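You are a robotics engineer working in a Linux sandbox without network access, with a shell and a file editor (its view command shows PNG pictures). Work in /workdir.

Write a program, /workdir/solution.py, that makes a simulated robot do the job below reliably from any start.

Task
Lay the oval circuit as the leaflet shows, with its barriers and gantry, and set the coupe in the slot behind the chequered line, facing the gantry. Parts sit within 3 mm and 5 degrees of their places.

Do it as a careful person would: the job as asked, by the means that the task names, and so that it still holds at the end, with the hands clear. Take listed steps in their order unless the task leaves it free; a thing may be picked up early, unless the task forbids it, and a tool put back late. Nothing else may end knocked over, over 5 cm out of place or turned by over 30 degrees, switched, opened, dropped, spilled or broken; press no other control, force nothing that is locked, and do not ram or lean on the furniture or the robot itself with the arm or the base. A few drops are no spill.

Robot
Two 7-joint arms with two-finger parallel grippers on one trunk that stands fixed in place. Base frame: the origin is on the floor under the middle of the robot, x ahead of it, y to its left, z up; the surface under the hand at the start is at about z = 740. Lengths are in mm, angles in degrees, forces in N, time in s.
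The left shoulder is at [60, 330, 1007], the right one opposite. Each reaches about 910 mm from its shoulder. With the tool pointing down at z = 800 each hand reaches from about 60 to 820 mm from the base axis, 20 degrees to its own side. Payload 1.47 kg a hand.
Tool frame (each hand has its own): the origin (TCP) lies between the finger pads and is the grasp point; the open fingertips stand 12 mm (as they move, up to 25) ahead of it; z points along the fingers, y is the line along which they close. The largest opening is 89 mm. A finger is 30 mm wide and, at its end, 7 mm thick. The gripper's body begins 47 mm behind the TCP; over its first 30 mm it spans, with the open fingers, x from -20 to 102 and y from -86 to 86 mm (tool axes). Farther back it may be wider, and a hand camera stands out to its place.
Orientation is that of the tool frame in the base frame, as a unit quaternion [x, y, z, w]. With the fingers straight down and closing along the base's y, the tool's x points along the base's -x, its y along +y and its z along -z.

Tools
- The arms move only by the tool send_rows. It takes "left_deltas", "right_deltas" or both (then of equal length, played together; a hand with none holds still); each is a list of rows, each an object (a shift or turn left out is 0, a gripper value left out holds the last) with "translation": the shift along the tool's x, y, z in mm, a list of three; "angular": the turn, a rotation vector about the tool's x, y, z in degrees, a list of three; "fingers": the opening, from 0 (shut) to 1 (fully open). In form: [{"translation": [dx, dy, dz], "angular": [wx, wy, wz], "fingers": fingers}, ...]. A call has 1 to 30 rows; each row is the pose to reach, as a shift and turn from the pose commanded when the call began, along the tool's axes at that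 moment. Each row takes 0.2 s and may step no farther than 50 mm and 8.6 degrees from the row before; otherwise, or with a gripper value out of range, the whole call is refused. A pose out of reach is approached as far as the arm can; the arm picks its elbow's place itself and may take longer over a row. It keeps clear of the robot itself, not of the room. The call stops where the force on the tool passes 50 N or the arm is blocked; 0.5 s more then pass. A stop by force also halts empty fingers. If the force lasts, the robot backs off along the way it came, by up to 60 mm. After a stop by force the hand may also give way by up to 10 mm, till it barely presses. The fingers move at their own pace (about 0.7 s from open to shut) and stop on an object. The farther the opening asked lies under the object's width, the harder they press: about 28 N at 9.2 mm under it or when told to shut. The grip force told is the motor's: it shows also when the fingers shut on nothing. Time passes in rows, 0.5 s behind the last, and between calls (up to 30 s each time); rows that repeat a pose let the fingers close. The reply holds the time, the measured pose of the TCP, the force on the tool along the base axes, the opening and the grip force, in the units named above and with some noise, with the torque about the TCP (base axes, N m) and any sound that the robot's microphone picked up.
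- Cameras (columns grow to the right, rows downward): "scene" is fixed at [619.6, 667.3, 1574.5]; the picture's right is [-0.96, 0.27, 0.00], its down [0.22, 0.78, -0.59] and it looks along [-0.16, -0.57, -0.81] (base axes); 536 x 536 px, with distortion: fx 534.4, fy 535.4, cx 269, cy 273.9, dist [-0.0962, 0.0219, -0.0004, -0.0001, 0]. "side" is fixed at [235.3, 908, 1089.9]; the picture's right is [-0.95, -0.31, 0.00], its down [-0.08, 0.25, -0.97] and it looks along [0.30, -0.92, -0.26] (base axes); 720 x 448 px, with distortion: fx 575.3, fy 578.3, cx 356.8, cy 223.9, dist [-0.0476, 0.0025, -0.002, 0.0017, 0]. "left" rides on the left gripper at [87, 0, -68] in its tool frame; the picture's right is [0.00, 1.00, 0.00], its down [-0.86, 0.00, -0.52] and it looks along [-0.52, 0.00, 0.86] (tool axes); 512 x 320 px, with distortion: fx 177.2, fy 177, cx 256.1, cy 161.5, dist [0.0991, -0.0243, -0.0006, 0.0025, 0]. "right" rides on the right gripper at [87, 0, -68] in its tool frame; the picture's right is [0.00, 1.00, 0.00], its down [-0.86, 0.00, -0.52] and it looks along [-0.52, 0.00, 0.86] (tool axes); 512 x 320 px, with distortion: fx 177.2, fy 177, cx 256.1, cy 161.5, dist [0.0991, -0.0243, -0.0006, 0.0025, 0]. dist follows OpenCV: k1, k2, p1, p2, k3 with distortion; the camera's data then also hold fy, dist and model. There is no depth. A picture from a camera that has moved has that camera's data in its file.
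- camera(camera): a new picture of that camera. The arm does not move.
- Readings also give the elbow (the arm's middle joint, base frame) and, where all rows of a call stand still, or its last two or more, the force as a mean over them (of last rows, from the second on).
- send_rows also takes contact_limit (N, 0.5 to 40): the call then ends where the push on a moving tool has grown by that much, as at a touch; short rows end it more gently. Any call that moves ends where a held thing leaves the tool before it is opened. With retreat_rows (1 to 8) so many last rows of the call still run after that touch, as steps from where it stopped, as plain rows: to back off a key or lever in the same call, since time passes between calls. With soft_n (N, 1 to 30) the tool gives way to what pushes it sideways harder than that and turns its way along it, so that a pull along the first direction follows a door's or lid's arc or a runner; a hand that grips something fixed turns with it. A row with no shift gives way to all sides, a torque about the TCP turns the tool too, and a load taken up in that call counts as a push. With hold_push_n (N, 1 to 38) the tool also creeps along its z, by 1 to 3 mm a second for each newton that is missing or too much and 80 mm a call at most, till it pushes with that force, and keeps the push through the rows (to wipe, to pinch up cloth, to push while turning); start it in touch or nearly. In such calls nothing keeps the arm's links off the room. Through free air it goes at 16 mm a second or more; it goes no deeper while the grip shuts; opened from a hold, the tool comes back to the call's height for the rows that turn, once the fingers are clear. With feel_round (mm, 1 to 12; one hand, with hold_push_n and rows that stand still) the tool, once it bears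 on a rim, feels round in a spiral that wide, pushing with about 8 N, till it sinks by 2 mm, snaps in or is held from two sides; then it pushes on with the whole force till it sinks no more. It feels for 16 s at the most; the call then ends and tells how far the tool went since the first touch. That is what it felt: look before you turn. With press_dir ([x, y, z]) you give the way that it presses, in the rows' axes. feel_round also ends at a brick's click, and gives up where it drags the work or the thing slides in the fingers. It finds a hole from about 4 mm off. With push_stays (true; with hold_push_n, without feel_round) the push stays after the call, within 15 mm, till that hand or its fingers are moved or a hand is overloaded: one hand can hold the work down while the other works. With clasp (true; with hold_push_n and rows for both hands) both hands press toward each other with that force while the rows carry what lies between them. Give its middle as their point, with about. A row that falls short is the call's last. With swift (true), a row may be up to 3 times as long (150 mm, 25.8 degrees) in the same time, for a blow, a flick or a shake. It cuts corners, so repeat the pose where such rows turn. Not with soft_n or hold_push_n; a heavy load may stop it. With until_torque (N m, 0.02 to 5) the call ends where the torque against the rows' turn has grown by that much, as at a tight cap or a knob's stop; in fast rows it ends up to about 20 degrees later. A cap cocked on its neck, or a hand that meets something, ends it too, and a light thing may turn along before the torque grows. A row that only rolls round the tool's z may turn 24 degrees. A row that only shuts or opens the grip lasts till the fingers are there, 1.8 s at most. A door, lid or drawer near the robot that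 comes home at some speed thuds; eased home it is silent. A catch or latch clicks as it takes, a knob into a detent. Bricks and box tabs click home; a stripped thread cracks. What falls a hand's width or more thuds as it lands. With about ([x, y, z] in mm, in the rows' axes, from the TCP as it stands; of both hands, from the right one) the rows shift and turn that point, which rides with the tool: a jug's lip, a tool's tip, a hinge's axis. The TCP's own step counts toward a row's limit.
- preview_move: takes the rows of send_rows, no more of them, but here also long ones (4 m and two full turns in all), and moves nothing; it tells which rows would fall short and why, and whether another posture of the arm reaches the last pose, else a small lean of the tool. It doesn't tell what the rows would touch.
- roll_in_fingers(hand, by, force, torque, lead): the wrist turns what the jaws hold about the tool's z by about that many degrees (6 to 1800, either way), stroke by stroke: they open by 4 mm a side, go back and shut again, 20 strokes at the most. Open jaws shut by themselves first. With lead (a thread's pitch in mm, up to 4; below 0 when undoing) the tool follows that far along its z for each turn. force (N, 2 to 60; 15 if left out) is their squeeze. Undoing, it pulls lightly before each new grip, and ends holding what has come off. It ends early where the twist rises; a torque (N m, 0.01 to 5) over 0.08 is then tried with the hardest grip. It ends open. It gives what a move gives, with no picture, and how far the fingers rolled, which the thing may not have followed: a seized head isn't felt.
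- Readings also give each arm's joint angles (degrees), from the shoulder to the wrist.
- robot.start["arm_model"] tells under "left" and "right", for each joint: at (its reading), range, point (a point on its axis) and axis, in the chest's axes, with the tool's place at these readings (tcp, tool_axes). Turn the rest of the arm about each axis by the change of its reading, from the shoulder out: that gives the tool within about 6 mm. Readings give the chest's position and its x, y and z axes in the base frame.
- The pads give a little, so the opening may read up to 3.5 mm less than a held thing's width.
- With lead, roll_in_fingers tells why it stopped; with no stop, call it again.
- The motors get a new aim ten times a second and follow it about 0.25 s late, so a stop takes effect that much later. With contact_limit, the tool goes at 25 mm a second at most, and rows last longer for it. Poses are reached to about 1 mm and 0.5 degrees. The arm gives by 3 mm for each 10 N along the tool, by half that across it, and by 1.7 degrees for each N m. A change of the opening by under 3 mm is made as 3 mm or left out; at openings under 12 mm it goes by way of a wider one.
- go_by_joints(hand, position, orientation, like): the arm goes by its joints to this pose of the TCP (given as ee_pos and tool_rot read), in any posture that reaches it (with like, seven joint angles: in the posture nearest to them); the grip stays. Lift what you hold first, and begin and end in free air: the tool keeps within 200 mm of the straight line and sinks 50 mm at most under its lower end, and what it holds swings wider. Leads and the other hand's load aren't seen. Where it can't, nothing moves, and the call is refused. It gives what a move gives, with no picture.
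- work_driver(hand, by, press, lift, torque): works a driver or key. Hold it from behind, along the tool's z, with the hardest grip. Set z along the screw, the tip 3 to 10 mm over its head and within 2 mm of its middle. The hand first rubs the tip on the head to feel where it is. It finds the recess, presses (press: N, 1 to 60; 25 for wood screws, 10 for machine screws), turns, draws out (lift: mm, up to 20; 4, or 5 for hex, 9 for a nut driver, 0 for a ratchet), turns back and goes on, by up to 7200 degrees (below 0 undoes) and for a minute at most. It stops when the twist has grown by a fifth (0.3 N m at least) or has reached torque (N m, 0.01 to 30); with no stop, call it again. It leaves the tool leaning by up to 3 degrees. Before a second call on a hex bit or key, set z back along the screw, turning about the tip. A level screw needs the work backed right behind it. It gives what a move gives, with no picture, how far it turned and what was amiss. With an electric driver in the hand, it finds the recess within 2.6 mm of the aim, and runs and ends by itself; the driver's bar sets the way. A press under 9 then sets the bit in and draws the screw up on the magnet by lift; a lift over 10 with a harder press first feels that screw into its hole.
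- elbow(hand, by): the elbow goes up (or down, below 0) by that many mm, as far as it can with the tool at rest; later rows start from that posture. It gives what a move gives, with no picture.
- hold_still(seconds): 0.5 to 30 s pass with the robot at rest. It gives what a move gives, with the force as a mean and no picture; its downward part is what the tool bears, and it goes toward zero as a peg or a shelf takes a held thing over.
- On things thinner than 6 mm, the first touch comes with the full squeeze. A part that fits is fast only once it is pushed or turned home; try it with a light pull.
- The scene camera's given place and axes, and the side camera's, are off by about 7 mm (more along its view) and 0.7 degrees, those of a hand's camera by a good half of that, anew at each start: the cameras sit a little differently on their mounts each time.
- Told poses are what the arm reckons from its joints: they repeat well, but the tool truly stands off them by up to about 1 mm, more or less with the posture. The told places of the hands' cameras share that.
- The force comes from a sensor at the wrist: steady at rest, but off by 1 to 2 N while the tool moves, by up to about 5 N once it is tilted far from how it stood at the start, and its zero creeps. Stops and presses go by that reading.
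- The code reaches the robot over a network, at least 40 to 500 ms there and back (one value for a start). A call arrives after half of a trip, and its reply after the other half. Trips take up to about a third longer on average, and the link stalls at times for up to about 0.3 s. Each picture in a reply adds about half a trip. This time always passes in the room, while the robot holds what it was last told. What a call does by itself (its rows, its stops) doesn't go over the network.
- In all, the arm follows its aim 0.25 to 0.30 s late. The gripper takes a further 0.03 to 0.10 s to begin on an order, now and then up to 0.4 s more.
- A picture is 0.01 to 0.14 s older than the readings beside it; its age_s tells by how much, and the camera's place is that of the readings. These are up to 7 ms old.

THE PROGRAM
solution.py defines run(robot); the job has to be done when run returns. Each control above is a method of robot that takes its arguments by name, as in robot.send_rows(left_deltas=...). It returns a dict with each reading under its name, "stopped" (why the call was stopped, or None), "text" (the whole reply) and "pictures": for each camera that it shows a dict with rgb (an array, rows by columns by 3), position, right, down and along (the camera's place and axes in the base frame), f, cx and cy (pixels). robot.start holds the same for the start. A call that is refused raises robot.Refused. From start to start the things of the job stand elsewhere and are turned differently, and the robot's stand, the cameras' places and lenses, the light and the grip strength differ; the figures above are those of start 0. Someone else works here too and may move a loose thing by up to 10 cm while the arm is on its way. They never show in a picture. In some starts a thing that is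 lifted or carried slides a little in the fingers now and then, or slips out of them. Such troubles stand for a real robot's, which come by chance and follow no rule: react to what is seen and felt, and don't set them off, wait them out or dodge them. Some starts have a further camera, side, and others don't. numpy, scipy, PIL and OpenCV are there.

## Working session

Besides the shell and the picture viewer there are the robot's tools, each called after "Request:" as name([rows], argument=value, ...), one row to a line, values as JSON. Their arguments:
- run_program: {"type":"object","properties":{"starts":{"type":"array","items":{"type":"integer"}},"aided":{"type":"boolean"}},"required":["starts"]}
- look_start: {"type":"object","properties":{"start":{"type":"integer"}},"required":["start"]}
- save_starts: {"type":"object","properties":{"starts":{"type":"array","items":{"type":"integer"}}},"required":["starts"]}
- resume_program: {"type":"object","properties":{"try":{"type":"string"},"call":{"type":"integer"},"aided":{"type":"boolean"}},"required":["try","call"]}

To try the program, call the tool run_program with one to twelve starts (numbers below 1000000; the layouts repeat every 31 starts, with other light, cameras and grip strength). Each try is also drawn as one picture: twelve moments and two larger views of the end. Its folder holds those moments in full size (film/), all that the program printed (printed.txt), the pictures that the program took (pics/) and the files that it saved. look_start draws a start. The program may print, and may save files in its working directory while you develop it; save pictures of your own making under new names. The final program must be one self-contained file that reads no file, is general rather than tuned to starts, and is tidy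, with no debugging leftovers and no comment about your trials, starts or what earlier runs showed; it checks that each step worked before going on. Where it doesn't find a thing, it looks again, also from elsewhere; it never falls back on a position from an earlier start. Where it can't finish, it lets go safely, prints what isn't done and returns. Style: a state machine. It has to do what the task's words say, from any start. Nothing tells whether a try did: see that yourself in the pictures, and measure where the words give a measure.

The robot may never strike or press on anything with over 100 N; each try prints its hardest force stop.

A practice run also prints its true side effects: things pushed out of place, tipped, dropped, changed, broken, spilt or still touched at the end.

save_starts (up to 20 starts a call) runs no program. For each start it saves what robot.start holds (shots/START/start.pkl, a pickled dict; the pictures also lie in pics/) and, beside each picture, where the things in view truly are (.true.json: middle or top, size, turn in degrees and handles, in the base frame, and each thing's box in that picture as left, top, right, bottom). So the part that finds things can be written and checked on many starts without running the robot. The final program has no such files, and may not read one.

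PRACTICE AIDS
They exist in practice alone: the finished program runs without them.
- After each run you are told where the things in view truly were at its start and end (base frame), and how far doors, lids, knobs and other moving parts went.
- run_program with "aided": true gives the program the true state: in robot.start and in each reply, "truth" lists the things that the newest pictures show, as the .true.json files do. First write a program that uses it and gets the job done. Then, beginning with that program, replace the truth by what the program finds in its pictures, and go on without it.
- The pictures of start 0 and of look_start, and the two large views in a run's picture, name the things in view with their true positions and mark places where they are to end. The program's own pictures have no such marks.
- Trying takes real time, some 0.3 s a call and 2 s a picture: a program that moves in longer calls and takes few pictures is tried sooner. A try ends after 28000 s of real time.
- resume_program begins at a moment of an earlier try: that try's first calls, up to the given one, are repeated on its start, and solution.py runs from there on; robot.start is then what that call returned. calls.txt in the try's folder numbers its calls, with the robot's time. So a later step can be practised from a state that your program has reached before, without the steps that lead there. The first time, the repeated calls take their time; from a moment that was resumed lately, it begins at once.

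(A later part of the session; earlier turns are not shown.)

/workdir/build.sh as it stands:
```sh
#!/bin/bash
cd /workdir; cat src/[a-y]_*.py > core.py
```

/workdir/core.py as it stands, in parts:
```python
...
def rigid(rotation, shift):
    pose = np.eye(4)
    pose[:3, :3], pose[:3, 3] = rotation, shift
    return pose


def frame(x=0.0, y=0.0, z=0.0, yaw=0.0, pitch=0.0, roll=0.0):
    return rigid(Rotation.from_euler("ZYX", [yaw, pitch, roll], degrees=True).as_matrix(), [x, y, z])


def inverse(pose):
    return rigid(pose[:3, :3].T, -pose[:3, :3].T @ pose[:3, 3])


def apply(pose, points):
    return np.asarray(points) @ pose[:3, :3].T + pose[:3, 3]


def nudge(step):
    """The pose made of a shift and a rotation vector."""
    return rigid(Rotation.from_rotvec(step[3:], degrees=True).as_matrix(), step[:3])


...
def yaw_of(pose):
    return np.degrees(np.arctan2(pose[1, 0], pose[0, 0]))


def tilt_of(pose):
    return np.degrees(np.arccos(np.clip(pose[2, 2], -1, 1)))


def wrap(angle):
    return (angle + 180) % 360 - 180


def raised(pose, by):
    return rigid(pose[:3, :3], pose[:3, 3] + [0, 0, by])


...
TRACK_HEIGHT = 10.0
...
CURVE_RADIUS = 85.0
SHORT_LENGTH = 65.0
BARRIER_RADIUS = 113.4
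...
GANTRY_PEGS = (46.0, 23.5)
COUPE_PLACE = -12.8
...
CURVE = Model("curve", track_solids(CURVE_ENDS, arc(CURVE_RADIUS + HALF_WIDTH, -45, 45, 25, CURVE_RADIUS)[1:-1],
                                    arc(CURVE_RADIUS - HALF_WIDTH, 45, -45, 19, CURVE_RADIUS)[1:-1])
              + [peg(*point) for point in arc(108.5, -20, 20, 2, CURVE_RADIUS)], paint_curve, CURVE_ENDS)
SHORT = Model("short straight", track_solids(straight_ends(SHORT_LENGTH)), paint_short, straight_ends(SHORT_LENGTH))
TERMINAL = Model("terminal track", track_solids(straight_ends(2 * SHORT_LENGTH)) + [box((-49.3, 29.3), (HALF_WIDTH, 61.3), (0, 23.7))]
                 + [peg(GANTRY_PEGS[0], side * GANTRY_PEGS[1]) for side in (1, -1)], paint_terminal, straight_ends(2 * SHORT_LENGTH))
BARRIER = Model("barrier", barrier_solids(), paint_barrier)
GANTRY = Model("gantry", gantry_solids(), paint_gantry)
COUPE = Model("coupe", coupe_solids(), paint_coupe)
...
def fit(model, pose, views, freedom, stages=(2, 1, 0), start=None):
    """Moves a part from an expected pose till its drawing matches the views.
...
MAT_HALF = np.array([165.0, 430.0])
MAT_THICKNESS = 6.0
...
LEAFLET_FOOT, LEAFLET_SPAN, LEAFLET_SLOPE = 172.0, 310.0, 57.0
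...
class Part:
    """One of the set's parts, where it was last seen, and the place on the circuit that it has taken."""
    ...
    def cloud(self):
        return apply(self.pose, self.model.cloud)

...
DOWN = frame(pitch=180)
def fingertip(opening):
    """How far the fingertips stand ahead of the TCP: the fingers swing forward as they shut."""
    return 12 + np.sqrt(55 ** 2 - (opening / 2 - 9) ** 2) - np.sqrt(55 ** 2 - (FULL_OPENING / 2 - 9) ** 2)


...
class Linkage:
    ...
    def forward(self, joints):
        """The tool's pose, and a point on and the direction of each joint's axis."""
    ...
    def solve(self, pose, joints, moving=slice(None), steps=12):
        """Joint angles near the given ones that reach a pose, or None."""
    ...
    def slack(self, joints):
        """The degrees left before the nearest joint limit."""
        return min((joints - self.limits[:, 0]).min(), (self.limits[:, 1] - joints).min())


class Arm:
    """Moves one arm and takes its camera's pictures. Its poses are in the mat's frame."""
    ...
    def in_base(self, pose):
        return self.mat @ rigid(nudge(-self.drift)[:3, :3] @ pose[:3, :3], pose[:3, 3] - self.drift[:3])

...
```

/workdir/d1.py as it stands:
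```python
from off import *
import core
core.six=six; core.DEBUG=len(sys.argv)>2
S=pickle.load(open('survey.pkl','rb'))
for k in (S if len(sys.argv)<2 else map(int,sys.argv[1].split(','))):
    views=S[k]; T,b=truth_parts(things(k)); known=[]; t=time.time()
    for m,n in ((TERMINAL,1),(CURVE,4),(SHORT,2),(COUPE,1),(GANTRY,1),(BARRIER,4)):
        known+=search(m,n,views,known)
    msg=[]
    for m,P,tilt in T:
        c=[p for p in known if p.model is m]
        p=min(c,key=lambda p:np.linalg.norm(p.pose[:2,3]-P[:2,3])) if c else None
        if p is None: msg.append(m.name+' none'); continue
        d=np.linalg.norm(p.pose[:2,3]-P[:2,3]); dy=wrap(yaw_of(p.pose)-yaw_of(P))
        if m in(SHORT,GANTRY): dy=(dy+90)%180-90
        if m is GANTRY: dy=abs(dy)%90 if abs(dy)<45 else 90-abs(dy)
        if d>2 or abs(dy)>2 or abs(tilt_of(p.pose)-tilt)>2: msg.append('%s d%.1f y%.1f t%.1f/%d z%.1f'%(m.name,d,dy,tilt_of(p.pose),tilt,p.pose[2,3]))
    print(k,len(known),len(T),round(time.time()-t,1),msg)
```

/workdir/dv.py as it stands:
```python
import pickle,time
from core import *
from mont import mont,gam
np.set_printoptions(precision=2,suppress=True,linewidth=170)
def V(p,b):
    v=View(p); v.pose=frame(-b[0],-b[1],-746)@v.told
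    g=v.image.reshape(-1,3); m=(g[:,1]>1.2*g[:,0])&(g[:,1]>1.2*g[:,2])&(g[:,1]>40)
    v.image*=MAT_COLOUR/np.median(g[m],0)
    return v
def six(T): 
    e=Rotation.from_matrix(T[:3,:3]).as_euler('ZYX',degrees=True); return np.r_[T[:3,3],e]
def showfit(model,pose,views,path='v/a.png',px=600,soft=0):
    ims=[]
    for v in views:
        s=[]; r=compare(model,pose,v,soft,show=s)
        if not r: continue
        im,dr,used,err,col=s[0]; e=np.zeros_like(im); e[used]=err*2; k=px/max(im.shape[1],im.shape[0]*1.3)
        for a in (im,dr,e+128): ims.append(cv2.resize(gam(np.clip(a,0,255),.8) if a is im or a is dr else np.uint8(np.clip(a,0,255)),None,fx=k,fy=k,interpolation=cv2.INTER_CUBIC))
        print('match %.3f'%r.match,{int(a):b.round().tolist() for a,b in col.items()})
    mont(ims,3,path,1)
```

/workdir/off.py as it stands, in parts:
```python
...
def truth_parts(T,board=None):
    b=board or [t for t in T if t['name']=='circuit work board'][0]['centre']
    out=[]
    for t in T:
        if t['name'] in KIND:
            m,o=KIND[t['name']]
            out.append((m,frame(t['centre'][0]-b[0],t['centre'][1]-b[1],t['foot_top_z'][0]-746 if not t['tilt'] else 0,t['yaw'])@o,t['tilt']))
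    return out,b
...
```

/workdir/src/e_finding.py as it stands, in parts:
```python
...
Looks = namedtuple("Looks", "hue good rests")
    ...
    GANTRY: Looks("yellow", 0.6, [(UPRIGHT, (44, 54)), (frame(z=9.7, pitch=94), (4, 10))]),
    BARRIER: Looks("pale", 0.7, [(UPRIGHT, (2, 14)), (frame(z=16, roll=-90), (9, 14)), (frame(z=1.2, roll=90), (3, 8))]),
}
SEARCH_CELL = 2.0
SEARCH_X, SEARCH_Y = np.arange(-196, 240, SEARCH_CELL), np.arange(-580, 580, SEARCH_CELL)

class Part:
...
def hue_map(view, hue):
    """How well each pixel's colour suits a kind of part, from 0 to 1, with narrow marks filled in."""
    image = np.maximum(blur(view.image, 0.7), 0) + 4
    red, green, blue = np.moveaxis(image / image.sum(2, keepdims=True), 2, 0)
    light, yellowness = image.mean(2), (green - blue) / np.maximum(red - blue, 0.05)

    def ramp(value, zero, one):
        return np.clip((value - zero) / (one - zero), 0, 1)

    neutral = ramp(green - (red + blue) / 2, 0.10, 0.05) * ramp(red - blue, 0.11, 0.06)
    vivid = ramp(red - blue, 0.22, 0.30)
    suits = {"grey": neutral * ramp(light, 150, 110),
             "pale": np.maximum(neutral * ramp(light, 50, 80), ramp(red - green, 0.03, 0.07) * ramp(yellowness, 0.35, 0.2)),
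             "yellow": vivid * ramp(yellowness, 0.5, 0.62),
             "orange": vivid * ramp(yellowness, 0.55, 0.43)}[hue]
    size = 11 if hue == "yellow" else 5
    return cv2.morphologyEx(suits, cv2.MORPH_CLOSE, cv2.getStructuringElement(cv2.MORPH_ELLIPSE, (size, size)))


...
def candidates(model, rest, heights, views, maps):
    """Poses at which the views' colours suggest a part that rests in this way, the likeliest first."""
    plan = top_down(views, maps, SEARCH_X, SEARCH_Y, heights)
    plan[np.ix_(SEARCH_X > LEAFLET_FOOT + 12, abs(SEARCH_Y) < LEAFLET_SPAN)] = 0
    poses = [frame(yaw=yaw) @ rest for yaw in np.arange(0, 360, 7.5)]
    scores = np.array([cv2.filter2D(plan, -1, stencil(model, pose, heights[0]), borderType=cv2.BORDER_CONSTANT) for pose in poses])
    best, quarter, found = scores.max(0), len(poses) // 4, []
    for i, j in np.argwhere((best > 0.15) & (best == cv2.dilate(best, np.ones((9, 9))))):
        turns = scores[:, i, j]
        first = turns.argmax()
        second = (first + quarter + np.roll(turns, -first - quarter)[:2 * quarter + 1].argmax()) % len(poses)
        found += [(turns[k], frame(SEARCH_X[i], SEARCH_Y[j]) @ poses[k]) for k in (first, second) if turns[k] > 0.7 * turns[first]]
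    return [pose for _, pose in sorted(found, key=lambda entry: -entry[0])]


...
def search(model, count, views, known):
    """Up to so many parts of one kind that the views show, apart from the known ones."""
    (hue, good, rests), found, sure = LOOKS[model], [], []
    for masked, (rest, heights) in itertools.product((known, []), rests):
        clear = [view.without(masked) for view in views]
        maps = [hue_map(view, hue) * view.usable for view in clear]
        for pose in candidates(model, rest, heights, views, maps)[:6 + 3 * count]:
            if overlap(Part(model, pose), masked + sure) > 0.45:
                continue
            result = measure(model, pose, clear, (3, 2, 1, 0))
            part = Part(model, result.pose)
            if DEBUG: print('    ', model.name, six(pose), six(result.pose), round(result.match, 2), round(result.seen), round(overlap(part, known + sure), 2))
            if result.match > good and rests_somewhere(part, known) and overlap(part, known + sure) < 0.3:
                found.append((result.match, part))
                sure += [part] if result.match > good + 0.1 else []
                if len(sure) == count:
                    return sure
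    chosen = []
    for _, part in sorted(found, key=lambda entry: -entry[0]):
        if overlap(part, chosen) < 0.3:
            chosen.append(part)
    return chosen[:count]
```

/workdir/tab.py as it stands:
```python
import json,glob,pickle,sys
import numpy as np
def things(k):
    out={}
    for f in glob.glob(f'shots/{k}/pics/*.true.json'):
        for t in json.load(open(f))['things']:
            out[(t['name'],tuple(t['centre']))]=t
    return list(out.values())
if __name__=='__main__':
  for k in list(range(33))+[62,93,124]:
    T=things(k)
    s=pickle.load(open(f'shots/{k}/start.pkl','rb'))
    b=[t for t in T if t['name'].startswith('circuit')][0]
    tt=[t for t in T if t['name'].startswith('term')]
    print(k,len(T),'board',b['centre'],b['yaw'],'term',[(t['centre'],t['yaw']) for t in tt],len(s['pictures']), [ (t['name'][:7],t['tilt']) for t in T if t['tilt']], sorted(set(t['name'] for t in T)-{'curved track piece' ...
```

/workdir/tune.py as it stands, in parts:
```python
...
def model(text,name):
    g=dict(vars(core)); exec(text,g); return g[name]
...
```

View /workdir/v/a.png

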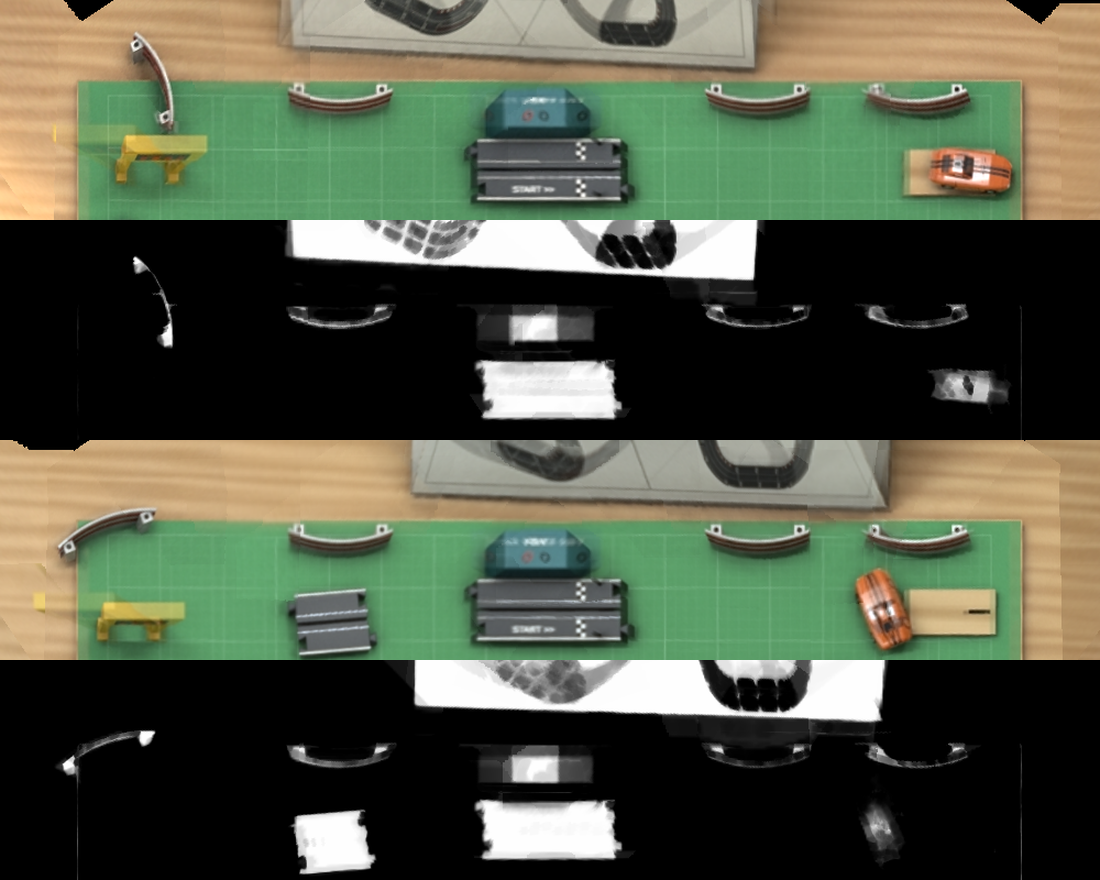

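```bash
cd /workdir && python - <<'E'
s=open('src/e_finding.py').read()
s=s.replace('''    neutral = ramp(green - (red + blue) / 2, 0.10, 0.05) * ramp(red - blue, 0.11, 0.06)
    vivid = ramp(red - blue, 0.22, 0.30)
    suits = {"grey": neutral * ramp(light, 150, 110),
             "pale": np.maximum(neutral * ramp(light, 50, 80), ramp(red - green, 0.03, 0.07) * ramp(yellowness, 0.35, 0.2)),
''','''    neutral, vivid = ramp(red - blue, 0.11, 0.06), ramp(red - blue, 0.22, 0.30)
    suits = {"grey": ramp(green - (red + blue) / 2, 0.10, 0.05) * neutral * ramp(light, 150, 110),
             "pale": ramp(green - red, 0.10, 0.05) * np.max([neutral, ramp(light, 110, 85), ramp(yellowness, 0.3, 0.15)], 0),
''')
s=s.replace("SEARCH_X > LEAFLET_FOOT + 12","SEARCH_X > MAT_HALF[0] + 2")
s=s.replace('Looks("pale", 0.7,','Looks("pale", 0.65,').replace("result.match > good + 0.1 ","result.match > good + 0.12 ")
open('src/e_finding.py','w').write(s)
E
./build.sh; python d1.py
```

```text
0 13 13 6.1 []
10 13 12 6.1 []
13 13 13 6.7 []
14 13 13 7.4 []
17 13 13 10.7 ['barrier d153.6 y-115.4 t0.0/0 z0.0']
23 13 13 8.2 []
24 13 13 9.9 []
26 13 13 7.9 []
29 13 13 8.5 []
30 13 13 7.7 ['coupe d2.0 y-0.2 t9.7/9 z2.7']
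4 13 13 7.8 []
7 13 13 7.4 []
```

```bash
cd /workdir && python d1.py 17 1 | grep barrier | cut -c1-170 | head -14; python - <<'E'
from off import *
print([(six(P)[[0,1,3]],t) for m,P,t in truth_parts(things(17))[0] if m is BARRIER])
E
```

```text
     barrier [134. 190.   0. -90.   0.   0.] [133.41 190.48  -0.   -89.99  -0.     0.  ] 0.94 2094 0.0
     barrier [ 146.  -398.     0.    82.5    0.     0. ] [ 145.38 -398.18    0.     82.59   -0.     -0.  ] 0.93 1600 0.0
     barrier [126.  348.    0.  -67.5   0.    0. ] [126.8  346.27   0.   -63.6    0.    -0.  ] 0.96 681 0.0
     barrier [-192.  120.    0. -105.    0.    0.] [-189.14  109.03    0.    -95.87    0.     -0.  ] 0.23 1118 0.0
     barrier [-194.   80.    0.   75.    0.    0.] [-191.7    83.73    0.     75.7    -0.     -0.  ] 0.78 873 0.0
17 13 13 10.1 ['barrier d153.6 y-115.4 t0.0/0 z0.0']
[(array([ 151.62, -244.68, -162.  ]), 0), (array([132.3, 190. , -90. ]), 0), (array([ 145.64, -397.94,   83.  ]), 0), (array([126.08, 345.62, -64.  ]), 0)]
```

```bash
cd /workdir && python - <<'E'
s=open('src/e_finding.py').read()
s=s.replace("""    plan[np.ix_(SEARCH_X > MAT_HALF[0] + 2, abs(SEARCH_Y) < LEAFLET_SPAN)] = 0
""","""    breadth = int((np.ptp(model.corners, axis=0)[:2].min() + 14) / SEARCH_CELL) | 1
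    plan = cv2.morphologyEx(plan, cv2.MORPH_TOPHAT, np.ones((breadth, breadth), np.uint8))
""")
s=s.replace("np.argwhere((best > 0.15) & (best","np.argwhere((best > 0.15) & on_table & (best")
s=s.replace("""    best, quarter, found = scores.max(0), len(poses) // 4, []
""","""    best, quarter, found = scores.max(0), len(poses) // 4, []
    on_table = (SEARCH_X[:, None] > -184) & ((SEARCH_X[:, None] < LEAFLET_FOOT + 8) | (abs(SEARCH_Y) > LEAFLET_SPAN))
""")
s=s.replace("np.arange(-196, 240, SEARCH_CELL)","np.arange(-196, 280, SEARCH_CELL)")
s=s.replace("result.match > good + 0.12 ","result.match > good + 0.15 ")
open('src/e_finding.py','w').write(s)
E
./build.sh; python d1.py
```

```text
0 13 13 6.7 []
10 13 12 6.9 []
13 13 13 7.6 []
14 13 13 8.5 []
17 13 13 11.1 []
23 13 13 10.9 []
24 13 13 10.7 []
26 13 13 8.1 []
29 13 13 27.7 ['barrier d2.2 y-0.4 t13.3/14 z3.4']
30 13 13 8.4 ['coupe d2.0 y-0.2 t9.7/9 z2.7']
4 13 13 9.3 []
7 13 13 29.7 []
```

```bash
cd /workdir && cat src/e_finding.py && python - <<'E'
import pickle
s=pickle.load(open('shots/0/start.pkl','rb'))
print(s['arm_model']['left']['range'], s['arm_model']['right']['range'])
print(s['arm_model']['right']['point'])
from tab import things
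print([(k,[t for t in things(k) if t['name']=='circuit work board'][0]['centre'][:2]) for k in range(31)])
E
```

```text
# ---------------------------------------------------------------- finding the parts

Looks = namedtuple("Looks", "hue good rests")
UPRIGHT = frame()
LOOKS = {
    TERMINAL: Looks("grey", 0.5, [(UPRIGHT, (2, 9))]),
    CURVE: Looks("grey", 0.6, [(UPRIGHT, (2, 9))]),
    SHORT: Looks("grey", 0.6, [(UPRIGHT, (2, 9))]),
    COUPE: Looks("orange", 0.45, [(UPRIGHT, (9, 14))]),
    GANTRY: Looks("yellow", 0.6, [(UPRIGHT, (44, 54)), (frame(z=9.7, pitch=94), (4, 10))]),
    BARRIER: Looks("pale", 0.65, [(UPRIGHT, (2, 14)), (frame(z=16, roll=-90), (9, 14)), (frame(z=1.2, roll=90), (3, 8))]),
}
SEARCH_CELL = 2.0
SEARCH_X, SEARCH_Y = np.arange(-196, 280, SEARCH_CELL), np.arange(-580, 580, SEARCH_CELL)


class Part:
    """One of the set's parts, where it was last seen, and the place on the circuit that it has taken."""

    def __init__(self, model, pose):
        self.model, self.pose, self.place = model, pose, None

    @property
    def cloud(self):
        return apply(self.pose, self.model.cloud)

    @property
    def middle(self):
        return apply(self.pose, self.model.middle)


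def hue_map(view, hue):
    """How well each pixel's colour suits a kind of part, from 0 to 1, with narrow marks filled in."""
    image = np.maximum(blur(view.image, 0.7), 0) + 4
    red, green, blue = np.moveaxis(image / image.sum(2, keepdims=True), 2, 0)
    light, yellowness = image.mean(2), (green - blue) / np.maximum(red - blue, 0.05)

    def ramp(value, zero, one):
        return np.clip((value - zero) / (one - zero), 0, 1)

    neutral, vivid = ramp(red - blue, 0.11, 0.06), ramp(red - blue, 0.22, 0.30)
    suits = {"grey": ramp(green - (red + blue) / 2, 0.10, 0.05) * neutral * ramp(light, 150, 110),
             "pale": ramp(green - red, 0.10, 0.05) * np.max([neutral, ramp(light, 110, 85), ramp(yellowness, 0.3, 0.15)], 0),
             "yellow": vivid * ramp(yellowness, 0.5, 0.62),
             "orange": vivid * ramp(yellowness, 0.55, 0.43)}[hue]
    size = 11 if hue == "yellow" else 5
    return cv2.morphologyEx(suits, cv2.MORPH_CLOSE, cv2.getStructuringElement(cv2.MORPH_ELLIPSE, (size, size)))


def stencil(model, pose, height):
    """Weights on a level raster round a part's origin: above 0 on what reaches this height, below 0 beside it."""
    half = int(np.linalg.norm(model.corners, axis=1).max() / SEARCH_CELL) + 6
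    mask = np.zeros((4 * (2 * half + 1),) * 2, np.uint8)
    for solid in model.solids:
        points = apply(pose, solid.points)
        if points[:, 2].max() > height:
            for face in solid.faces:
                fill(mask, (points[face][:, 1::-1] / SEARCH_CELL + half + 0.5) * 4 - 0.5, 1)
    away = cv2.distanceTransform(1 - mask, cv2.DIST_L2, 3) * SEARCH_CELL / 4
    inside, beside = (cv2.resize(np.float32(area), None, fx=0.25, fy=0.25, interpolation=cv2.INTER_AREA)
                      for area in (away < 0.6, (away > 4) & (away < 10)))
    return inside / inside.sum() - 1.2 * beside / beside.sum()


def candidates(model, rest, heights, views, maps):
    """Poses at which the views' colours suggest a part that rests in this way, the likeliest first."""
    plan = top_down(views, maps, SEARCH_X, SEARCH_Y, heights)
    breadth = int((np.ptp(model.corners, axis=0)[:2].min() + 14) / SEARCH_CELL) | 1
    plan = cv2.morphologyEx(plan, cv2.MORPH_TOPHAT, np.ones((breadth, breadth), np.uint8))
    poses = [frame(yaw=yaw) @ rest for yaw in np.arange(0, 360, 7.5)]
    scores = np.array([cv2.filter2D(plan, -1, stencil(model, pose, heights[0]), borderType=cv2.BORDER_CONSTANT) for pose in poses])
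    best, quarter, found = scores.max(0), len(poses) // 4, []
    on_table = (SEARCH_X[:, None] > -184) & ((SEARCH_X[:, None] < LEAFLET_FOOT + 8) | (abs(SEARCH_Y) > LEAFLET_SPAN))
    for i, j in np.argwhere((best > 0.15) & on_table & (best == cv2.dilate(best, np.ones((9, 9))))):
        turns = scores[:, i, j]
        first = turns.argmax()
        second = (first + quarter + np.roll(turns, -first - quarter)[:2 * quarter + 1].argmax()) % len(poses)
        found += [(turns[k], frame(SEARCH_X[i], SEARCH_Y[j]) @ poses[k]) for k in (first, second) if turns[k] > 0.7 * turns[first]]
    return [pose for _, pose in sorted(found, key=lambda entry: -entry[0])]


def best_views(model, pose, views, count=2):
    """The views that show a part largest and most fully."""
    points, scores = apply(pose, model.cloud[::7]), []
    for view in views:
        cols, rows = np.rint(np.clip(view.pixels(points), 0, np.array(view.usable.shape[::-1]) - 1)).astype(int).T
        scores.append(view.usable[rows, cols].mean() ** 2 / np.linalg.norm(points.mean(0) - view.pose[:3, 3]))
    order = np.argsort(scores)[::-1][:count]
    return [views[i] for i in order if scores[i] > max(0.6 * scores[order[0]], 3e-4)]


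def measure(model, pose, views, stages=(2, 1, 0)):
    """Fits a part near a pose, as lying flat on the mat unless the views tell otherwise."""
    views = best_views(model, pose, views)
    if tilt_of(pose) > 45:
        return fit(model, fit(model, pose, views, LYING, stages).pose, views, FREE, (1, 0))
    flat = fit(model, levelled(pose, 0.0), views, FLAT, stages)
    free = fit(model, pose if tilt_of(pose) > 2 or abs(pose[2, 3]) > 2 else flat.pose, views, FREE, (1, 0))
    plain = tilt_of(free.pose) < 7 and abs(free.pose[2, 3]) < 4
    return flat if flat.match > free.match - (0.025 if plain else 0.0) else free


def overlap(part, others):
    """The share of a part that lies inside other parts."""
    clouds = [other.cloud for other in others if np.linalg.norm(other.middle - part.middle) < 170]
    return np.mean(cKDTree(np.vstack(clouds)).query(part.cloud[::3])[0] < 3.5) if clouds else 0.0


def rests_somewhere(part, others):
    """Whether a part's pose has it lie on the table, the mat, the coupe's stand or another part."""
    lowest = part.cloud[:, 2].min()
    return -MAT_THICKNESS - 3 < lowest < (7 if part.model is COUPE else 3) or (lowest > 0 and overlap(part, others) > 0)


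def search(model, count, views, known):
    """Up to so many parts of one kind that the views show, apart from the known ones."""
    (hue, good, rests), found, sure = LOOKS[model], [], []
    for masked, (rest, heights) in itertools.product((known, []), rests):
        clear = [view.without(masked) for view in views]
        maps = [hue_map(view, hue) * view.usable for view in clear]
        for pose in candidates(model, rest, heights, views, maps)[:6 + 3 * count]:
            if overlap(Part(model, pose), masked + sure) > 0.45:
                continue
            result = measure(model, pose, clear, (3, 2, 1, 0))
            part = Part(model, result.pose)
            if DEBUG: print('    ', model.name, six(pose), six(result.pose), round(result.match, 2), round(result.seen), round(overlap(part, known + sure), 2))
            if result.match > good and rests_somewhere(part, known) and overlap(part, known + sure) < 0.3:
                found.append((result.match, part))
                sure += [part] if result.match > good + 0.15 else []
                if len(sure) == count:
                    return sure
    chosen = []
    for _, part in sorted(found, key=lambda entry: -entry[0]):
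        if overlap(part, chosen) < 0.3:
            chosen.append(part)
    return chosen[:count]
[[-175.0, 175.0], [-116.0, 118.0], [-175.0, 175.0], [-3.0, 181.0], [-175.0, 175.0], [-95.0, 178.0], [-175.0, 175.0]] [[-175.0, 175.0], [-116.0, 118.0], [-175.0, 175.0], [-3.0, 181.0], [-175.0, 175.0], [-95.0, 178.0], [-175.0, 175.0]]
[[60.0, -330.0, 0.0], [60.0, -330.0, 0.0], [41.6, -458.9, 262.5], [85.6, -434.5, 277.5], [369.5, -228.3, 265.2], [369.5, -228.3, 265.2], [427.4, -178.8, 168.2]]
[(0, [540.0, 25.0]), (1, [590.0, -25.0]), (2, [540.0, 75.0]), (3, [540.0, -75.0]), (4, [590.0, 25.0]), (5, [490.0, 75.0]), (6, [490.0, -25.0]), (7, [540.0, 75.0]), (8, [590.0, 75.0]), (9, [590.0, 75.0]), (10, [640.0, 125.0]), (11, [490.0, 25.0]), (12, [590.0, 125.0]), (13, [590.0, 75.0]), (14, [540.0, 75.0]), (15, [590.0, -75.0]), (16, [540.0, -75.0]), (17, [640.0, 125.0]), (18, [490.0, -25.0]), (19, [590.0, -25.0]), (20, [490.0, 75.0]), (21, [590.0, 75.0]), (22, [590.0, -75.0]), (23, [640.0, -75.0]), (24, [640.0, 75.0]), (25, [490.0, -25.0]), (26, [590.0, 125.0]), (27, [590.0, -25.0]), (28, [590.0, 25.0]), (29, [540.0, 125.0]), (30, [540.0, 75.0])]
```

```bash
cd /workdir && cat > src/g_planning.py <<'E'


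# ---------------------------------------------------------------- planning a carry

Grip = namedtuple("Grip", "tool width effort")
Place = namedtuple("Place", "name model pose")
Plan = namedtuple("Plan", "arm part grip opening target place")

TRANSIT_HEIGHT = 135.0
LONGEST_REACH = 712.0
WRIST_TO_TCP = 247.0


def grips_at(site, width, leans, effort=0.0, bite=0.0):
    """The tool poses on a part for either way round and each lean.

    The fingertips go past the site by the bite; with no bite, their lower corner stays level with it.
    """
    grips = []
    for turn, lean in itertools.product((0, 180), sorted({sign * lean for lean in leans for sign in (1, -1)})):
        tip = frame(pitch=lean) if bite else frame(-0.25 * lean, 0, 15 * np.sin(np.radians(abs(lean))), pitch=lean)
        tool = site @ frame(yaw=turn) @ tip @ DOWN @ frame(z=bite - fingertip(width))
        grips.append(Grip(tool, width, effort + (lean / 12) ** 2))
    return grips


def along_arc(radius, angle, z):
    return frame(0, radius, z, angle) @ frame(0, -radius)


GRIPS = {
    CURVE: [grip for angle in (0, 12, -12) for grip in
            grips_at(along_arc(CURVE_RADIUS, angle, 2) @ frame(0, 1), 57.8, (0, 10, 20), abs(angle) / 6)],
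    SHORT: [grip for x in (0, 12, -12) for grip in grips_at(frame(x, 0, 2), 55.8, (0, 10, 20), abs(x) / 6)],
    BARRIER: [grip for angle in (0, 6, -6) for grip in
              grips_at(along_arc(BARRIER_RADIUS, angle, 3) @ frame(0, 0.5), 3.4, (0, 10, 20, 30), abs(angle) / 3)],
    GANTRY: (grips_at(frame(z=48.3), 56.5, (0, 10, 20, 35, 45), 0, 14) + grips_at(frame(z=48.3, yaw=90), 12.8, (0, 10, 20), 4, 8)),
    COUPE: grips_at(frame(-2, 0, 7), 32.6, (0, 8, 16)),
}


def circuit_places(terminal):
    """Where the parts go, in the leaflet's order."""
    bends = [("far right", 1, 135), ("far left", -1, -135), ("near right", 1, 45), ("near left", -1, -45)]
    bends = [(name, terminal @ frame(side * SHORT_LENGTH, -CURVE_RADIUS, yaw=yaw)) for name, side, yaw in bends]
    return ([Place(name + " curve", CURVE, centre @ frame(0, -CURVE_RADIUS)) for name, centre in bends]
            + [Place(name + " short straight", SHORT, terminal @ frame(side * SHORT_LENGTH / 2, -2 * CURVE_RADIUS))
               for name, side in (("right", 1), ("left", -1))]
            + [Place(name + " barrier", BARRIER, centre @ frame(0, -BARRIER_RADIUS, TRACK_HEIGHT)) for name, centre in bends]
            + [Place("gantry", GANTRY, terminal @ frame(GANTRY_PEGS[0], 0, TRACK_HEIGHT)),
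               Place("coupe", COUPE, terminal @ frame(COUPE_PLACE, 0, TRACK_HEIGHT))])


def alike(model, pose):
    """The poses in which a part looks the same as in this one."""
    return [pose, pose @ frame(yaw=180)] if model in (SHORT, GANTRY) else [pose]


def hand_boxes(width, opening):
    """Low and high corners of boxes round the hand's +y half while its fingers go between these openings."""
    outer, tip = opening / 2, fingertip(width)
    return np.array([[(-15, width / 2, tip - 42), (15, outer + 7, tip)],
                     [(-8.5, width / 2, tip - 42), (8.5, outer + 13, tip - 7)],
                     [(-18, 0, -47), (18, outer + 20, tip - 38)],
                     [(-20, 0, -80), (45, max(outer + 41, 60), -47)],
                     [(45, 0, -110), (102, 45, -47)],
                     [(-45, 0, -200), (45, 60, -100)]])


def hand_points(width, opening):
    grids = [np.stack(np.meshgrid(*np.linspace(low, high, 4).T), -1).reshape(-1, 3) for low, high in hand_boxes(width, opening)]
    return np.vstack(grids + [grid * [1, -1, 1] for grid in grids])


def leaflet_room(points):
    """How far points stay from the space that the leaflet may take up behind the mat."""
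    slope = np.radians(LEAFLET_SLOPE)
    ahead = (LEAFLET_FOOT - points[:, 0]) * np.sin(slope) + (points[:, 2] + MAT_THICKNESS) * np.cos(slope)
    return np.maximum(ahead, abs(points[:, 1]) - LEAFLET_SPAN).min()


def hand_room(tool, width, opening, obstacles):
    """The hand's distance from the nearest obstacle point, the leaflet and the table."""
    corners = apply(tool, hand_points(width, opening))
    room = min(10.0, leaflet_room(corners) + 5, 10.0 if corners[:, 2].min() > -3 else 0.0)
    points = apply(inverse(tool), obstacles[np.hypot(*(obstacles[:, :2] - tool[:2, 3]).T) < 130])
    points[:, 1] = abs(points[:, 1])
    for low, high in hand_boxes(width, opening):
        room = np.linalg.norm(points - np.clip(points, low, high), axis=1).min(initial=room)
    return room


def best_opening(tool, width, obstacles, gaps):
    """The cost of and the opening for putting the hand in a place; the cost is infinite where it does not fit."""
    choices = []
    for gap in gaps:
        room = hand_room(tool, width, width + 2 * gap, obstacles)
        choices.append((np.inf if room < 0.8 else max(0, 5 - room) + (max(gaps) - gap) / 4, width + 2 * gap))
    return min(choices)


def clouds_of(parts):
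    return np.vstack([part.cloud for part in parts])


def reach_cost(arm, tool):
    tool = arm.in_base(tool)
    stretch = np.linalg.norm(apply(tool, [0, 0, -WRIST_TO_TCP]) - arm.linkage.points[0])
    if stretch > LONGEST_REACH or arm.side * tool[1, 3] < -130:
        return np.inf
    return (max(stretch - 560, 0) / 110) ** 2 + max(stretch - 690, 0) / 8


def overhead(tool):
    """The pose at transit height from which the hand goes down to a tool pose."""
    tool = tool @ frame(z=-40)
    return raised(tool, max(TRANSIT_HEIGHT - tool[2, 3], 10))


def carry_path(start, end, turn, load, obstacles):
    """Tool poses that lift a load (points in the tool's axes) and take it over the obstacles to above the end."""
    rest = Rotation.from_matrix(start[:3, :3].T @ frame(yaw=-turn)[:3, :3] @ end[:3, :3]).as_rotvec(degrees=True)
    count = int(max(np.linalg.norm(end[:2, 3] - start[:2, 3]) / 26, (abs(turn) + np.linalg.norm(rest)) / 5.5)) + 3
    bow = np.clip((start[0, 3] + end[0, 3]) / 2 - 30, 0, 4 * count)
    poses = []
    for share in np.linspace(0, 1, count + 1):
        eased = share - 0.07 * np.sin(2 * np.pi * share)
        rotation = (frame(yaw=turn * eased) @ start @ nudge(np.r_[0, 0, 0, rest * eased]))[:3, :3]
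        poses.append(rigid(rotation, start[:3, 3] + (end[:3, 3] - start[:3, 3]) * eased - [bow * np.sin(np.pi * share) ** 2, 0, 0]))
    cell, origin = 5, np.array([-450, -750])
    relief = np.zeros((180, 300), np.float32)
    np.maximum.at(relief, tuple(((obstacles[:, :2] - origin) // cell).astype(int).T), obstacles[:, 2])
    relief = np.maximum(cv2.dilate(relief, np.ones((9, 9))), TRACK_HEIGHT)
    height = max(start[2, 3], end[2, 3]) + 14
    for pose in poses:
        points = apply(pose, load)
        under = relief[tuple(np.clip((points[:, :2] - origin) // cell, 0, np.array(relief.shape) - 1).astype(int).T)]
        height = max(height, pose[2, 3] + (under - points[:, 2]).max() + 13)
    lift = [raised(start, by) for by in np.linspace(0, height - start[2, 3], int((height - start[2, 3]) / 10) + 2)[1:]]
    return lift + [raised(pose, height - pose[2, 3]) for pose in poses[1:]]


def route(arm, joints, start, end, load, obstacles):
    """A carry path that the arm can follow from these joint angles, turning either way round; None if there is none."""
    change = end[:3, :3] @ start[:3, :3].T
    short = np.degrees(np.arctan2(change[1, 0] - change[0, 1], change[0, 0] + change[1, 1]))
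    for turn in (short, short - np.copysign(360, short)):
        path, posture = carry_path(start, end, turn, load, obstacles), joints
        for pose in path + [end]:
            posture = arm.linkage.solve(arm.in_base(pose), posture)
            if posture is None or arm.linkage.slack(posture) < 6 or leaflet_room(apply(pose, load)) < -5:
                break
            elbow = arm.linkage.forward(posture)[1][3]
            if apply(inverse(arm.mat), elbow)[1] < -480 and elbow[1] < arm.linkage.points[0, 1] - 40:
                break
        else:
            return path
    return None


def load_points(model, hold, width):
    """Points of the hand and of what it holds, in the tool's axes."""
    return np.vstack([apply(hold, model.cloud[::9]), apply(hold, model.corners), hand_points(width, width)])


def carry_options(arms, part, targets, place, others):
    """The ways to take a part to one of the targets that leave room for the hand, each with its cost."""
    obstacles, options = clouds_of(others), []
    for grip in GRIPS[part.model]:
        start = part.pose @ grip.tool
        ends = [(target, target @ grip.tool) for target in targets]
        reaches = [(reach_cost(arm, start) + reach_cost(arm, end), arm, target, end) for arm in arms for target, end in ends]
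        reaches = [entry for entry in reaches if entry[0] < np.inf and max(tilt_of(start @ DOWN), tilt_of(entry[3] @ DOWN)) < 62]
        if reaches:
            cost, opening = best_opening(start, grip.width, obstacles, (9, 4))
            cost += grip.effort + (tilt_of(start @ DOWN) / 20) ** 2
            for reach, arm, target, end in reaches if cost < np.inf else []:
                total = cost + reach + best_opening(end, grip.width, obstacles, (3,))[0] / 3
                total += abs(wrap(yaw_of(end) - yaw_of(start))) / 200 + np.linalg.norm(end[:2, 3] - start[:2, 3]) / 400
                if total < np.inf:
                    options.append((total, Plan(arm, part, grip, opening, target, place)))
    return options


def workable(plan, parts):
    """Whether the arm's joints allow all of a plan."""
    arm, start = plan.arm, plan.part.pose @ plan.grip.tool
    joints = arm.linkage.upright(arm.in_base(overhead(start)))
    if joints is None or arm.linkage.slack(joints) < 7:
        return False
    joints = arm.linkage.solve(arm.in_base(start), joints)
    if joints is None:
        return False
    load = load_points(plan.part.model, inverse(plan.grip.tool), plan.grip.width)
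    obstacles = clouds_of(part for part in parts if part is not plan.part)
    return route(arm, joints, start, plan.target @ plan.grip.tool, load, obstacles) is not None


def cheapest(options, parts, dearest=np.inf):
    """The cheapest workable plan and its cost."""
    for cost, plan in sorted(options, key=lambda option: option[0])[:24]:
        if cost < dearest and workable(plan, parts):
            return cost, plan
    return np.inf, None


def distance_between(first, second):
    """The level distance between two clouds."""
    return cKDTree(first[:, :2]).query(second[::2, :2])[0].min()


def free_spots(part, others, reserved):
    """Poses on the mat, well clear of the other parts and of reserved points, in which a part may be set down."""
    taken = cKDTree(np.vstack([clouds_of(others)] + reserved)[:, :2])
    spots = []
    for x, y, yaw in itertools.product(range(-125, 126, 25), range(-375, 376, 25), range(0, 360, 45)):
        pose = frame(x, y, 0, yaw)
        points = apply(pose, part.model.cloud[::23])[:, :2]
        beside_stand = (points[:, 0] > 35) & (points[:, 1] < -305)
        if (abs(points) < MAT_HALF - 8).all() and not beside_stand.any() and taken.query(points, distance_upper_bound=22)[0].min() > 21:
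            spots.append(pose)
    return spots


def plan_aside(arms, part, parts, reserved, place=None):
    """A plan that sets a part down in a free spot; given a place, in one from which it can go on there."""
    others = [other for other in parts if other is not part]
    aim = (place.pose if place else part.pose)[:2, 3]

    def awkwardness(spot):
        upright = spot @ frame(z=30) @ DOWN
        reach = sorted(min(reach_cost(arm, upright), 9) for arm in arms)
        return reach[0] + (reach[1] if place else 0) + np.linalg.norm(spot[:2, 3] - aim) / 200

    spots = sorted(free_spots(part, others, reserved), key=awkwardness)
    best = np.inf, None
    for spot in spots[:16] + spots[16::max(len(spots) // 40, 1)]:
        cost, plan = cheapest(carry_options(arms, part, [spot], None, others), parts, best[0])
        if plan and place:
            moved = Part(part.model, spot)
            cost += cheapest(carry_options(arms, moved, alike(part.model, place.pose), place, others), others + [moved])[0]
        if cost < best[0]:
            best = cost, plan
        if best[0] < (7 if place else 4):
            break
    return best


def plan_step(arms, parts, place, open_places, penalties):
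    """The next carry toward filling a place: straight there, by way of a free spot, or of a part that is in the way."""
    loose = [part for part in parts if part.place is None and part.model is not TERMINAL]
    suitable = [part for part in loose if part.model is place.model]
    site = apply(place.pose, place.model.cloud)
    reserved = [apply(later.pose, later.model.cloud) for later in open_places]
    in_the_way = [part for part in loose if distance_between(site, part.cloud) < 7]
    if len(in_the_way) == 1 and in_the_way[0] in suitable:
        suitable, in_the_way = in_the_way, []
    if not in_the_way:
        options = []
        for part in suitable:
            others = [other for other in parts if other is not part]
            bonus = 1.5 * (distance_between(np.vstack(reserved), part.cloud) < 20)
            options += [(cost - bonus + penalties(plan), plan)
                        for cost, plan in carry_options(arms, part, alike(place.model, place.pose), place, others)]
        best = cheapest(options, parts)
        for part in suitable if best[0] > 12 else []:
            cost, plan = plan_aside(arms, part, parts, [], place)
            best = min(best, (cost + 5, plan), key=lambda option: option[0])
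        if best[1]:
            return best[1]
        crowded = np.vstack([site] + [part.cloud for part in suitable])
        gaps = {part: distance_between(crowded, part.cloud) for part in loose if part not in suitable}
        in_the_way = sorted((part for part in gaps if gaps[part] < 45), key=gaps.get)
    for part in in_the_way:
        plan = plan_aside(arms, part, parts, reserved + [other.cloud for other in suitable])[1]
        if plan:
            return plan
    return None
E
./build.sh
cat > p1.py <<'E'
from off import *
import core
def sim(k,rng=None,verbose=True):
    R=type('R',(),{})(); R.start=pickle.load(open(f'shots/{k}/start.pkl','rb'))
    arms=[Arm(R,n) for n in('left','right')]
    T,b=truth_parts(things(k))
    for a in arms: a.mat=frame(b[0],b[1],746)
    parts=[Part(m,P@frame(yaw=90) if m is GANTRY else P) for m,P,t in T]
    for p in parts:
        if p.model is COUPE and p.pose[2,3]>8: p.pose[2,3]=5
    if not any(p.model is TERMINAL for p in parts): parts.append(Part(TERMINAL,frame(75,0,0,-90)))
    term=[p for p in parts if p.model is TERMINAL][0]
    places=circuit_places(term.pose); out=[]; t=time.time()
    for i,pl in enumerate(places):
        if not any(p.model is pl.model and p.place is None for p in parts): out.append('MISSING'); continue
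        for tries in range(6):
            plan=plan_step(arms,parts,pl,places[i:],lambda p:0)
            if plan is None: out.append('FAIL:'+pl.name); break
            lean=tilt_of(plan.grip.tool@DOWN)
            out.append('%s%s%s%s'%(plan.arm.name[0].upper(),plan.part.model.name[:2],'' if plan.place else '>',('%d'%round(lean)) if lean>1 else '')+('t' if plan.opening-plan.grip.width<10 else '')+('o' if plan.grip.effort-(lean/12)**2>0.1 else ''))
            plan.part.pose=plan.target; plan.part.place=plan.place
            if plan.place: break
        else: out.append('LOOP')
    print(k,b[:2],' '.join(out),round(time.time()-t,1),flush=True)
if __name__=='__main__':
    for k in (range(31) if len(sys.argv)<2 else map(int,sys.argv[1].split(','))): sim(k)
E
python - <<'E'
from off import *
for k in (0,13):
  print([(m.name,six(P)[:4]) for m,P,t in truth_parts(things(k))[0] if m in(GANTRY,COUPE,TERMINAL)])
E
timeout 550 python p1.py 0,1,2,3,10,17,23
```

```text
[('gantry', array([ 75., 365.,   0.,   0.])), ('coupe', array([  75., -366.,    2.,  -90.])), ('terminal track', array([ 75.2,  -0. ,   0. , -90. ]))]
[('gantry', array([ 90., 304.,   0., -31.])), ('coupe', array([  75., -366.,    2.,  -90.])), ('terminal track', array([ 75.2,  -0. ,   0. , -90. ]))]
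0 [540.0, 25.0] Rcu Lcu Rsh> Rcu Lsh> Lcu Lsht Rsh10t Rba Lba Lba Rba>10 Lba Lga Rco8 2.2
1 [590.0, -25.0] Rcu Lcu Rsh> Rcu Rcu Lsh Rsht Rba Lba Rba Lba Lga10 Rco8 1.5
2 [540.0, 75.0] Rsh> Rcu Lcu Rcu Lcu Rsh Lsh Rba Lba Rba Lba Lga Rco8 1.8
3 [540.0, -75.0] Rsh> Rcu Lcu Rcu Rcu Lsh Rsht Rba Lba Rba Lba Lga10 Rco8 1.7
10 [640.0, 125.0] Rcu10 Lcu Rcu Lcu Rsh Lsht Lba>10o Rba10 Lba20to FAIL:near right barrier FAIL:near left barrier Lga10 Rco> Lco8 13.7
17 [640.0, 125.0] Rsh> Rcu10 Lsh> Lcu Rcu Lcu Rsh Lsht Rba20o Lba10o Lba10o FAIL:near left barrier Lga10 Rco> Lco8 5.4
23 [640.0, -75.0] Rcu Rsh> Lcu Rcu Lcu Rsh Rsht Rba10o Lba10 Rba10o Lba10 Lga> Rga Rco8 1.4
```

```bash
cd /workdir && python - <<'E'
s=open('src/g_planning.py').read()
s=s.replace('Grip = namedtuple("Grip", "tool width effort")','Grip = namedtuple("Grip", "tool entry width effort")')
s=s.replace("grips.append(Grip(tool, width, effort + (lean / 12) ** 2))","grips.append(Grip(tool, tool, width, effort + (lean / 12) ** 2))")
s=s.replace('''def along_arc(radius''','''def slanted(grips, site, rolls):
    """Grips that meet a light, thin wall at a slant, for more reach; it tips over to the pads as they shut."""
    return [grip._replace(entry=site @ frame(roll=roll) @ inverse(site) @ grip.tool, effort=grip.effort + 3 + (roll / 12) ** 2)
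            for grip, roll in itertools.product(grips, rolls)]


def along_arc(radius''')
s=s.replace('''    COUPE: grips_at(frame(-2, 0, 7), 32.6, (0, 8, 16)),
}
''','''    COUPE: grips_at(frame(-2, 0, 7), 32.6, (0, 8, 16)),
}
GRIPS[BARRIER] += slanted(grips_at(frame(0, 0.5, 6), 3.4, (0, 12)), frame(0, 0.5, 8), (-22, -13, 13, 22))
''')
s=s.replace("start = part.pose @ grip.tool","start = part.pose @ grip.entry").replace("plan.part.pose @ plan.grip.tool","plan.part.pose @ plan.grip.entry")
s=s.replace("distance_upper_bound=22)[0].min() > 21","distance_upper_bound=28)[0].min() > 27")
open('src/g_planning.py','w').write(s)
s=open('p1.py').read()
s=s.replace("P@frame(yaw=90) if m is GANTRY else P","P").replace("if p.model is COUPE and p.pose[2,3]>8: p.pose[2,3]=5","if p.model is COUPE: p.pose[2,3]+=3")
s=s.replace("+('o' if","+('/' if plan.grip.entry is not plan.grip.tool else '')+('o' if")
open('p1.py','w').write(s)
E
./build.sh; (timeout 550 python p1.py $(seq -s, 0 2 30) > /tmp/a.txt & timeout 550 python p1.py $(seq -s, 1 2 30) > /tmp/b.txt; wait); sort -n /tmp/a.txt /tmp/b.txt
```

```text
0 [540.0, 25.0] Rcu Lcu Rsh> Rcu Lsh> Lcu Rsh Lsht Rba Lba Lba Rba>10 Lba Lga Rco8 2.7
1 [590.0, -25.0] Rcu Lcu Lsh> Rcu Rcu Lsh Lsht Rba Lba Rba Lba Lga10 Rco8 1.6
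2 [540.0, 75.0] Rsh> Rcu Lcu Rcu Lcu Rsh Lsh Rba Lba Rba Lba Lga Rco8 2.1
3 [540.0, -75.0] Rsh> Rcu Lcu Rcu Rcu Rsh Lsh Rba Lba Rba Lba Lga10 Rco8 2.0
4 [590.0, 25.0] Rcu Lcu Rsh> Rcu Lsh> Lcu Rsh Lsh Rba Lba Rba Lba Lga10 Rco8 1.8
5 [490.0, 75.0] Rsh> Rcu Lsh> Lcu Rcu Lcu Rsh Lsht Rba Lba Rba Lba Lga Rco8 2.5
6 [490.0, -25.0] Rcu Lcu Rsh> Rcu Lsh> Lcu Rsh Lsh Rba Lba Rba Lba Lga Rco8 1.9
7 [540.0, 75.0] Rcu Lcu Rcu Lcu Rsh Lsh Rba Lba Rba Lba Lga Rco8 1.4
8 [590.0, 75.0] Rcu Lcu Rsh> Rcu Lsh> Lcu Rsh Lsht Rba10 Lba Lba Lba12/o Lga Rco16 1.8
9 [590.0, 75.0] Rba>10 Rcu Lcu Rsh> Rcu Lcu Rsh Rsh Rba Lba Rba Lba Lga Rco16 2.1
10 [640.0, 125.0] Rcu10 Lcu Rcu Lcu Rsh Lsht Rba12/o Lba/o Lba/o Lba12/o Lga10 Rco> Lco8 5.4
11 [490.0, 25.0] Rsh> Rcu Lcu Rcu Lcut Rsh Lsh Rba Lba Rba Lba Lga Rco8 2.1
12 [590.0, 125.0] Rcu Lcu Rcu Lcu Lsh Lsh Rba Lba Lba Lba20 Lga Rco> Lco8 1.6
13 [590.0, 75.0] Rcu Lcu Rsh> Rcu Lsh>10t Lcu Lsht Rsh10t Rba10 Lba Rba Lba10o Lga Rco16 1.9
14 [540.0, 75.0] Rsh> Rcu Lsh> Lcu Rcu Lcu Rsh Lsh Lba Lba Rba Lba12/o Lga Rco8 2.3
15 [590.0, -75.0] Rcu Lcu Rcu Lcu Rsh FAIL:left short straight Rba Lba10 Rba Lba10 Lga20 Rco8 2.8
16 [540.0, -75.0] Rcu Lsh> Lcu Rsh> Rcu Lcu Rsh Lsh Rba Lba Rba Lba Lga10 Rco8 2.0
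17 [640.0, 125.0] Rsh> Rcu10 Lsh> Lcu Rcu Lcu Rsh Lsh Rba12/o Lba/o Lba10 FAIL:near left barrier Lga10 Rco> Lco8 7.1
18 [490.0, -25.0] Rsh> Rcu Lcu Rcu Lsh> Rcu Rsh Lsht Rba Lba Rba Lba Lga Rco8 2.3
19 [590.0, -25.0] Rcu Lcu Rcu Rcu Rsh Lsh Rba Lba Rba10 Lba Lga10 Rco8 1.4
20 [490.0, 75.0] Rsh> Rcu Lcu Rcu Rcu> Lcu Rsh Lsh Rba Lba Rba Lba Lga Rco8 2.4
21 [590.0, 75.0] Rcu Lcu Rcu Lcu Rsh Lsh Rba Lba Lba Lba12/o Lga Rco16 1.4
22 [590.0, -75.0] Rsh> Rcu Lsh> Lcu Rcu Lcu Rsh Lsh Rba Lba Rba Lba10 Lga20 Rco8 1.8
23 [640.0, -75.0] Rcu Rsh> Lcu Rcu Lcu Rsh Rsht Rba/o Lba10 Rba/o Lba10 Lga> Rga Rco8 1.6
24 [640.0, 75.0] Rcu Lsh> Lcu Rcu Lcu Rsh Lsht Rba12/o Lba/o Rba/o Lba10o Lga10 Rco> Lco8 1.8
25 [490.0, -25.0] Rsh> Rcu Lcu Rcu Lsh> Lcu Rsh Lsht Rba Lba Rba Lba Lga Rco8 2.2
26 [590.0, 125.0] Lcu Lsh> Lcu Rsh> Rcu Lcu Lsh10o Lsh10t Rba Lba Lba Lba12/o Lga Rco> Lco8 2.3
27 [590.0, -25.0] Rsh> Rcu Lsh> Lcu Rcu Lcu Lsh Rsh Rba Lba Rba Lba30to Lga10 Rco8 9.4
28 [590.0, 25.0] Rcu Lcu Rcu Lsh> Lcu Rsh Lsh Rba Lba Rba Lba Lga10 Rco8 1.6
29 [540.0, 125.0] Lcu Lcu Rsh> Lcu Rcu> Lcu Lsh Lsh10t Rba Lba Rba Lba Lga Rco> Lco8t 2.7
30 [540.0, 75.0] Lcu Lsh> Lcu Lsh> Rcu Rcu> Lcu Lsh Lsht Rba Lba Rba Lba Lga Rco8 2.6
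```

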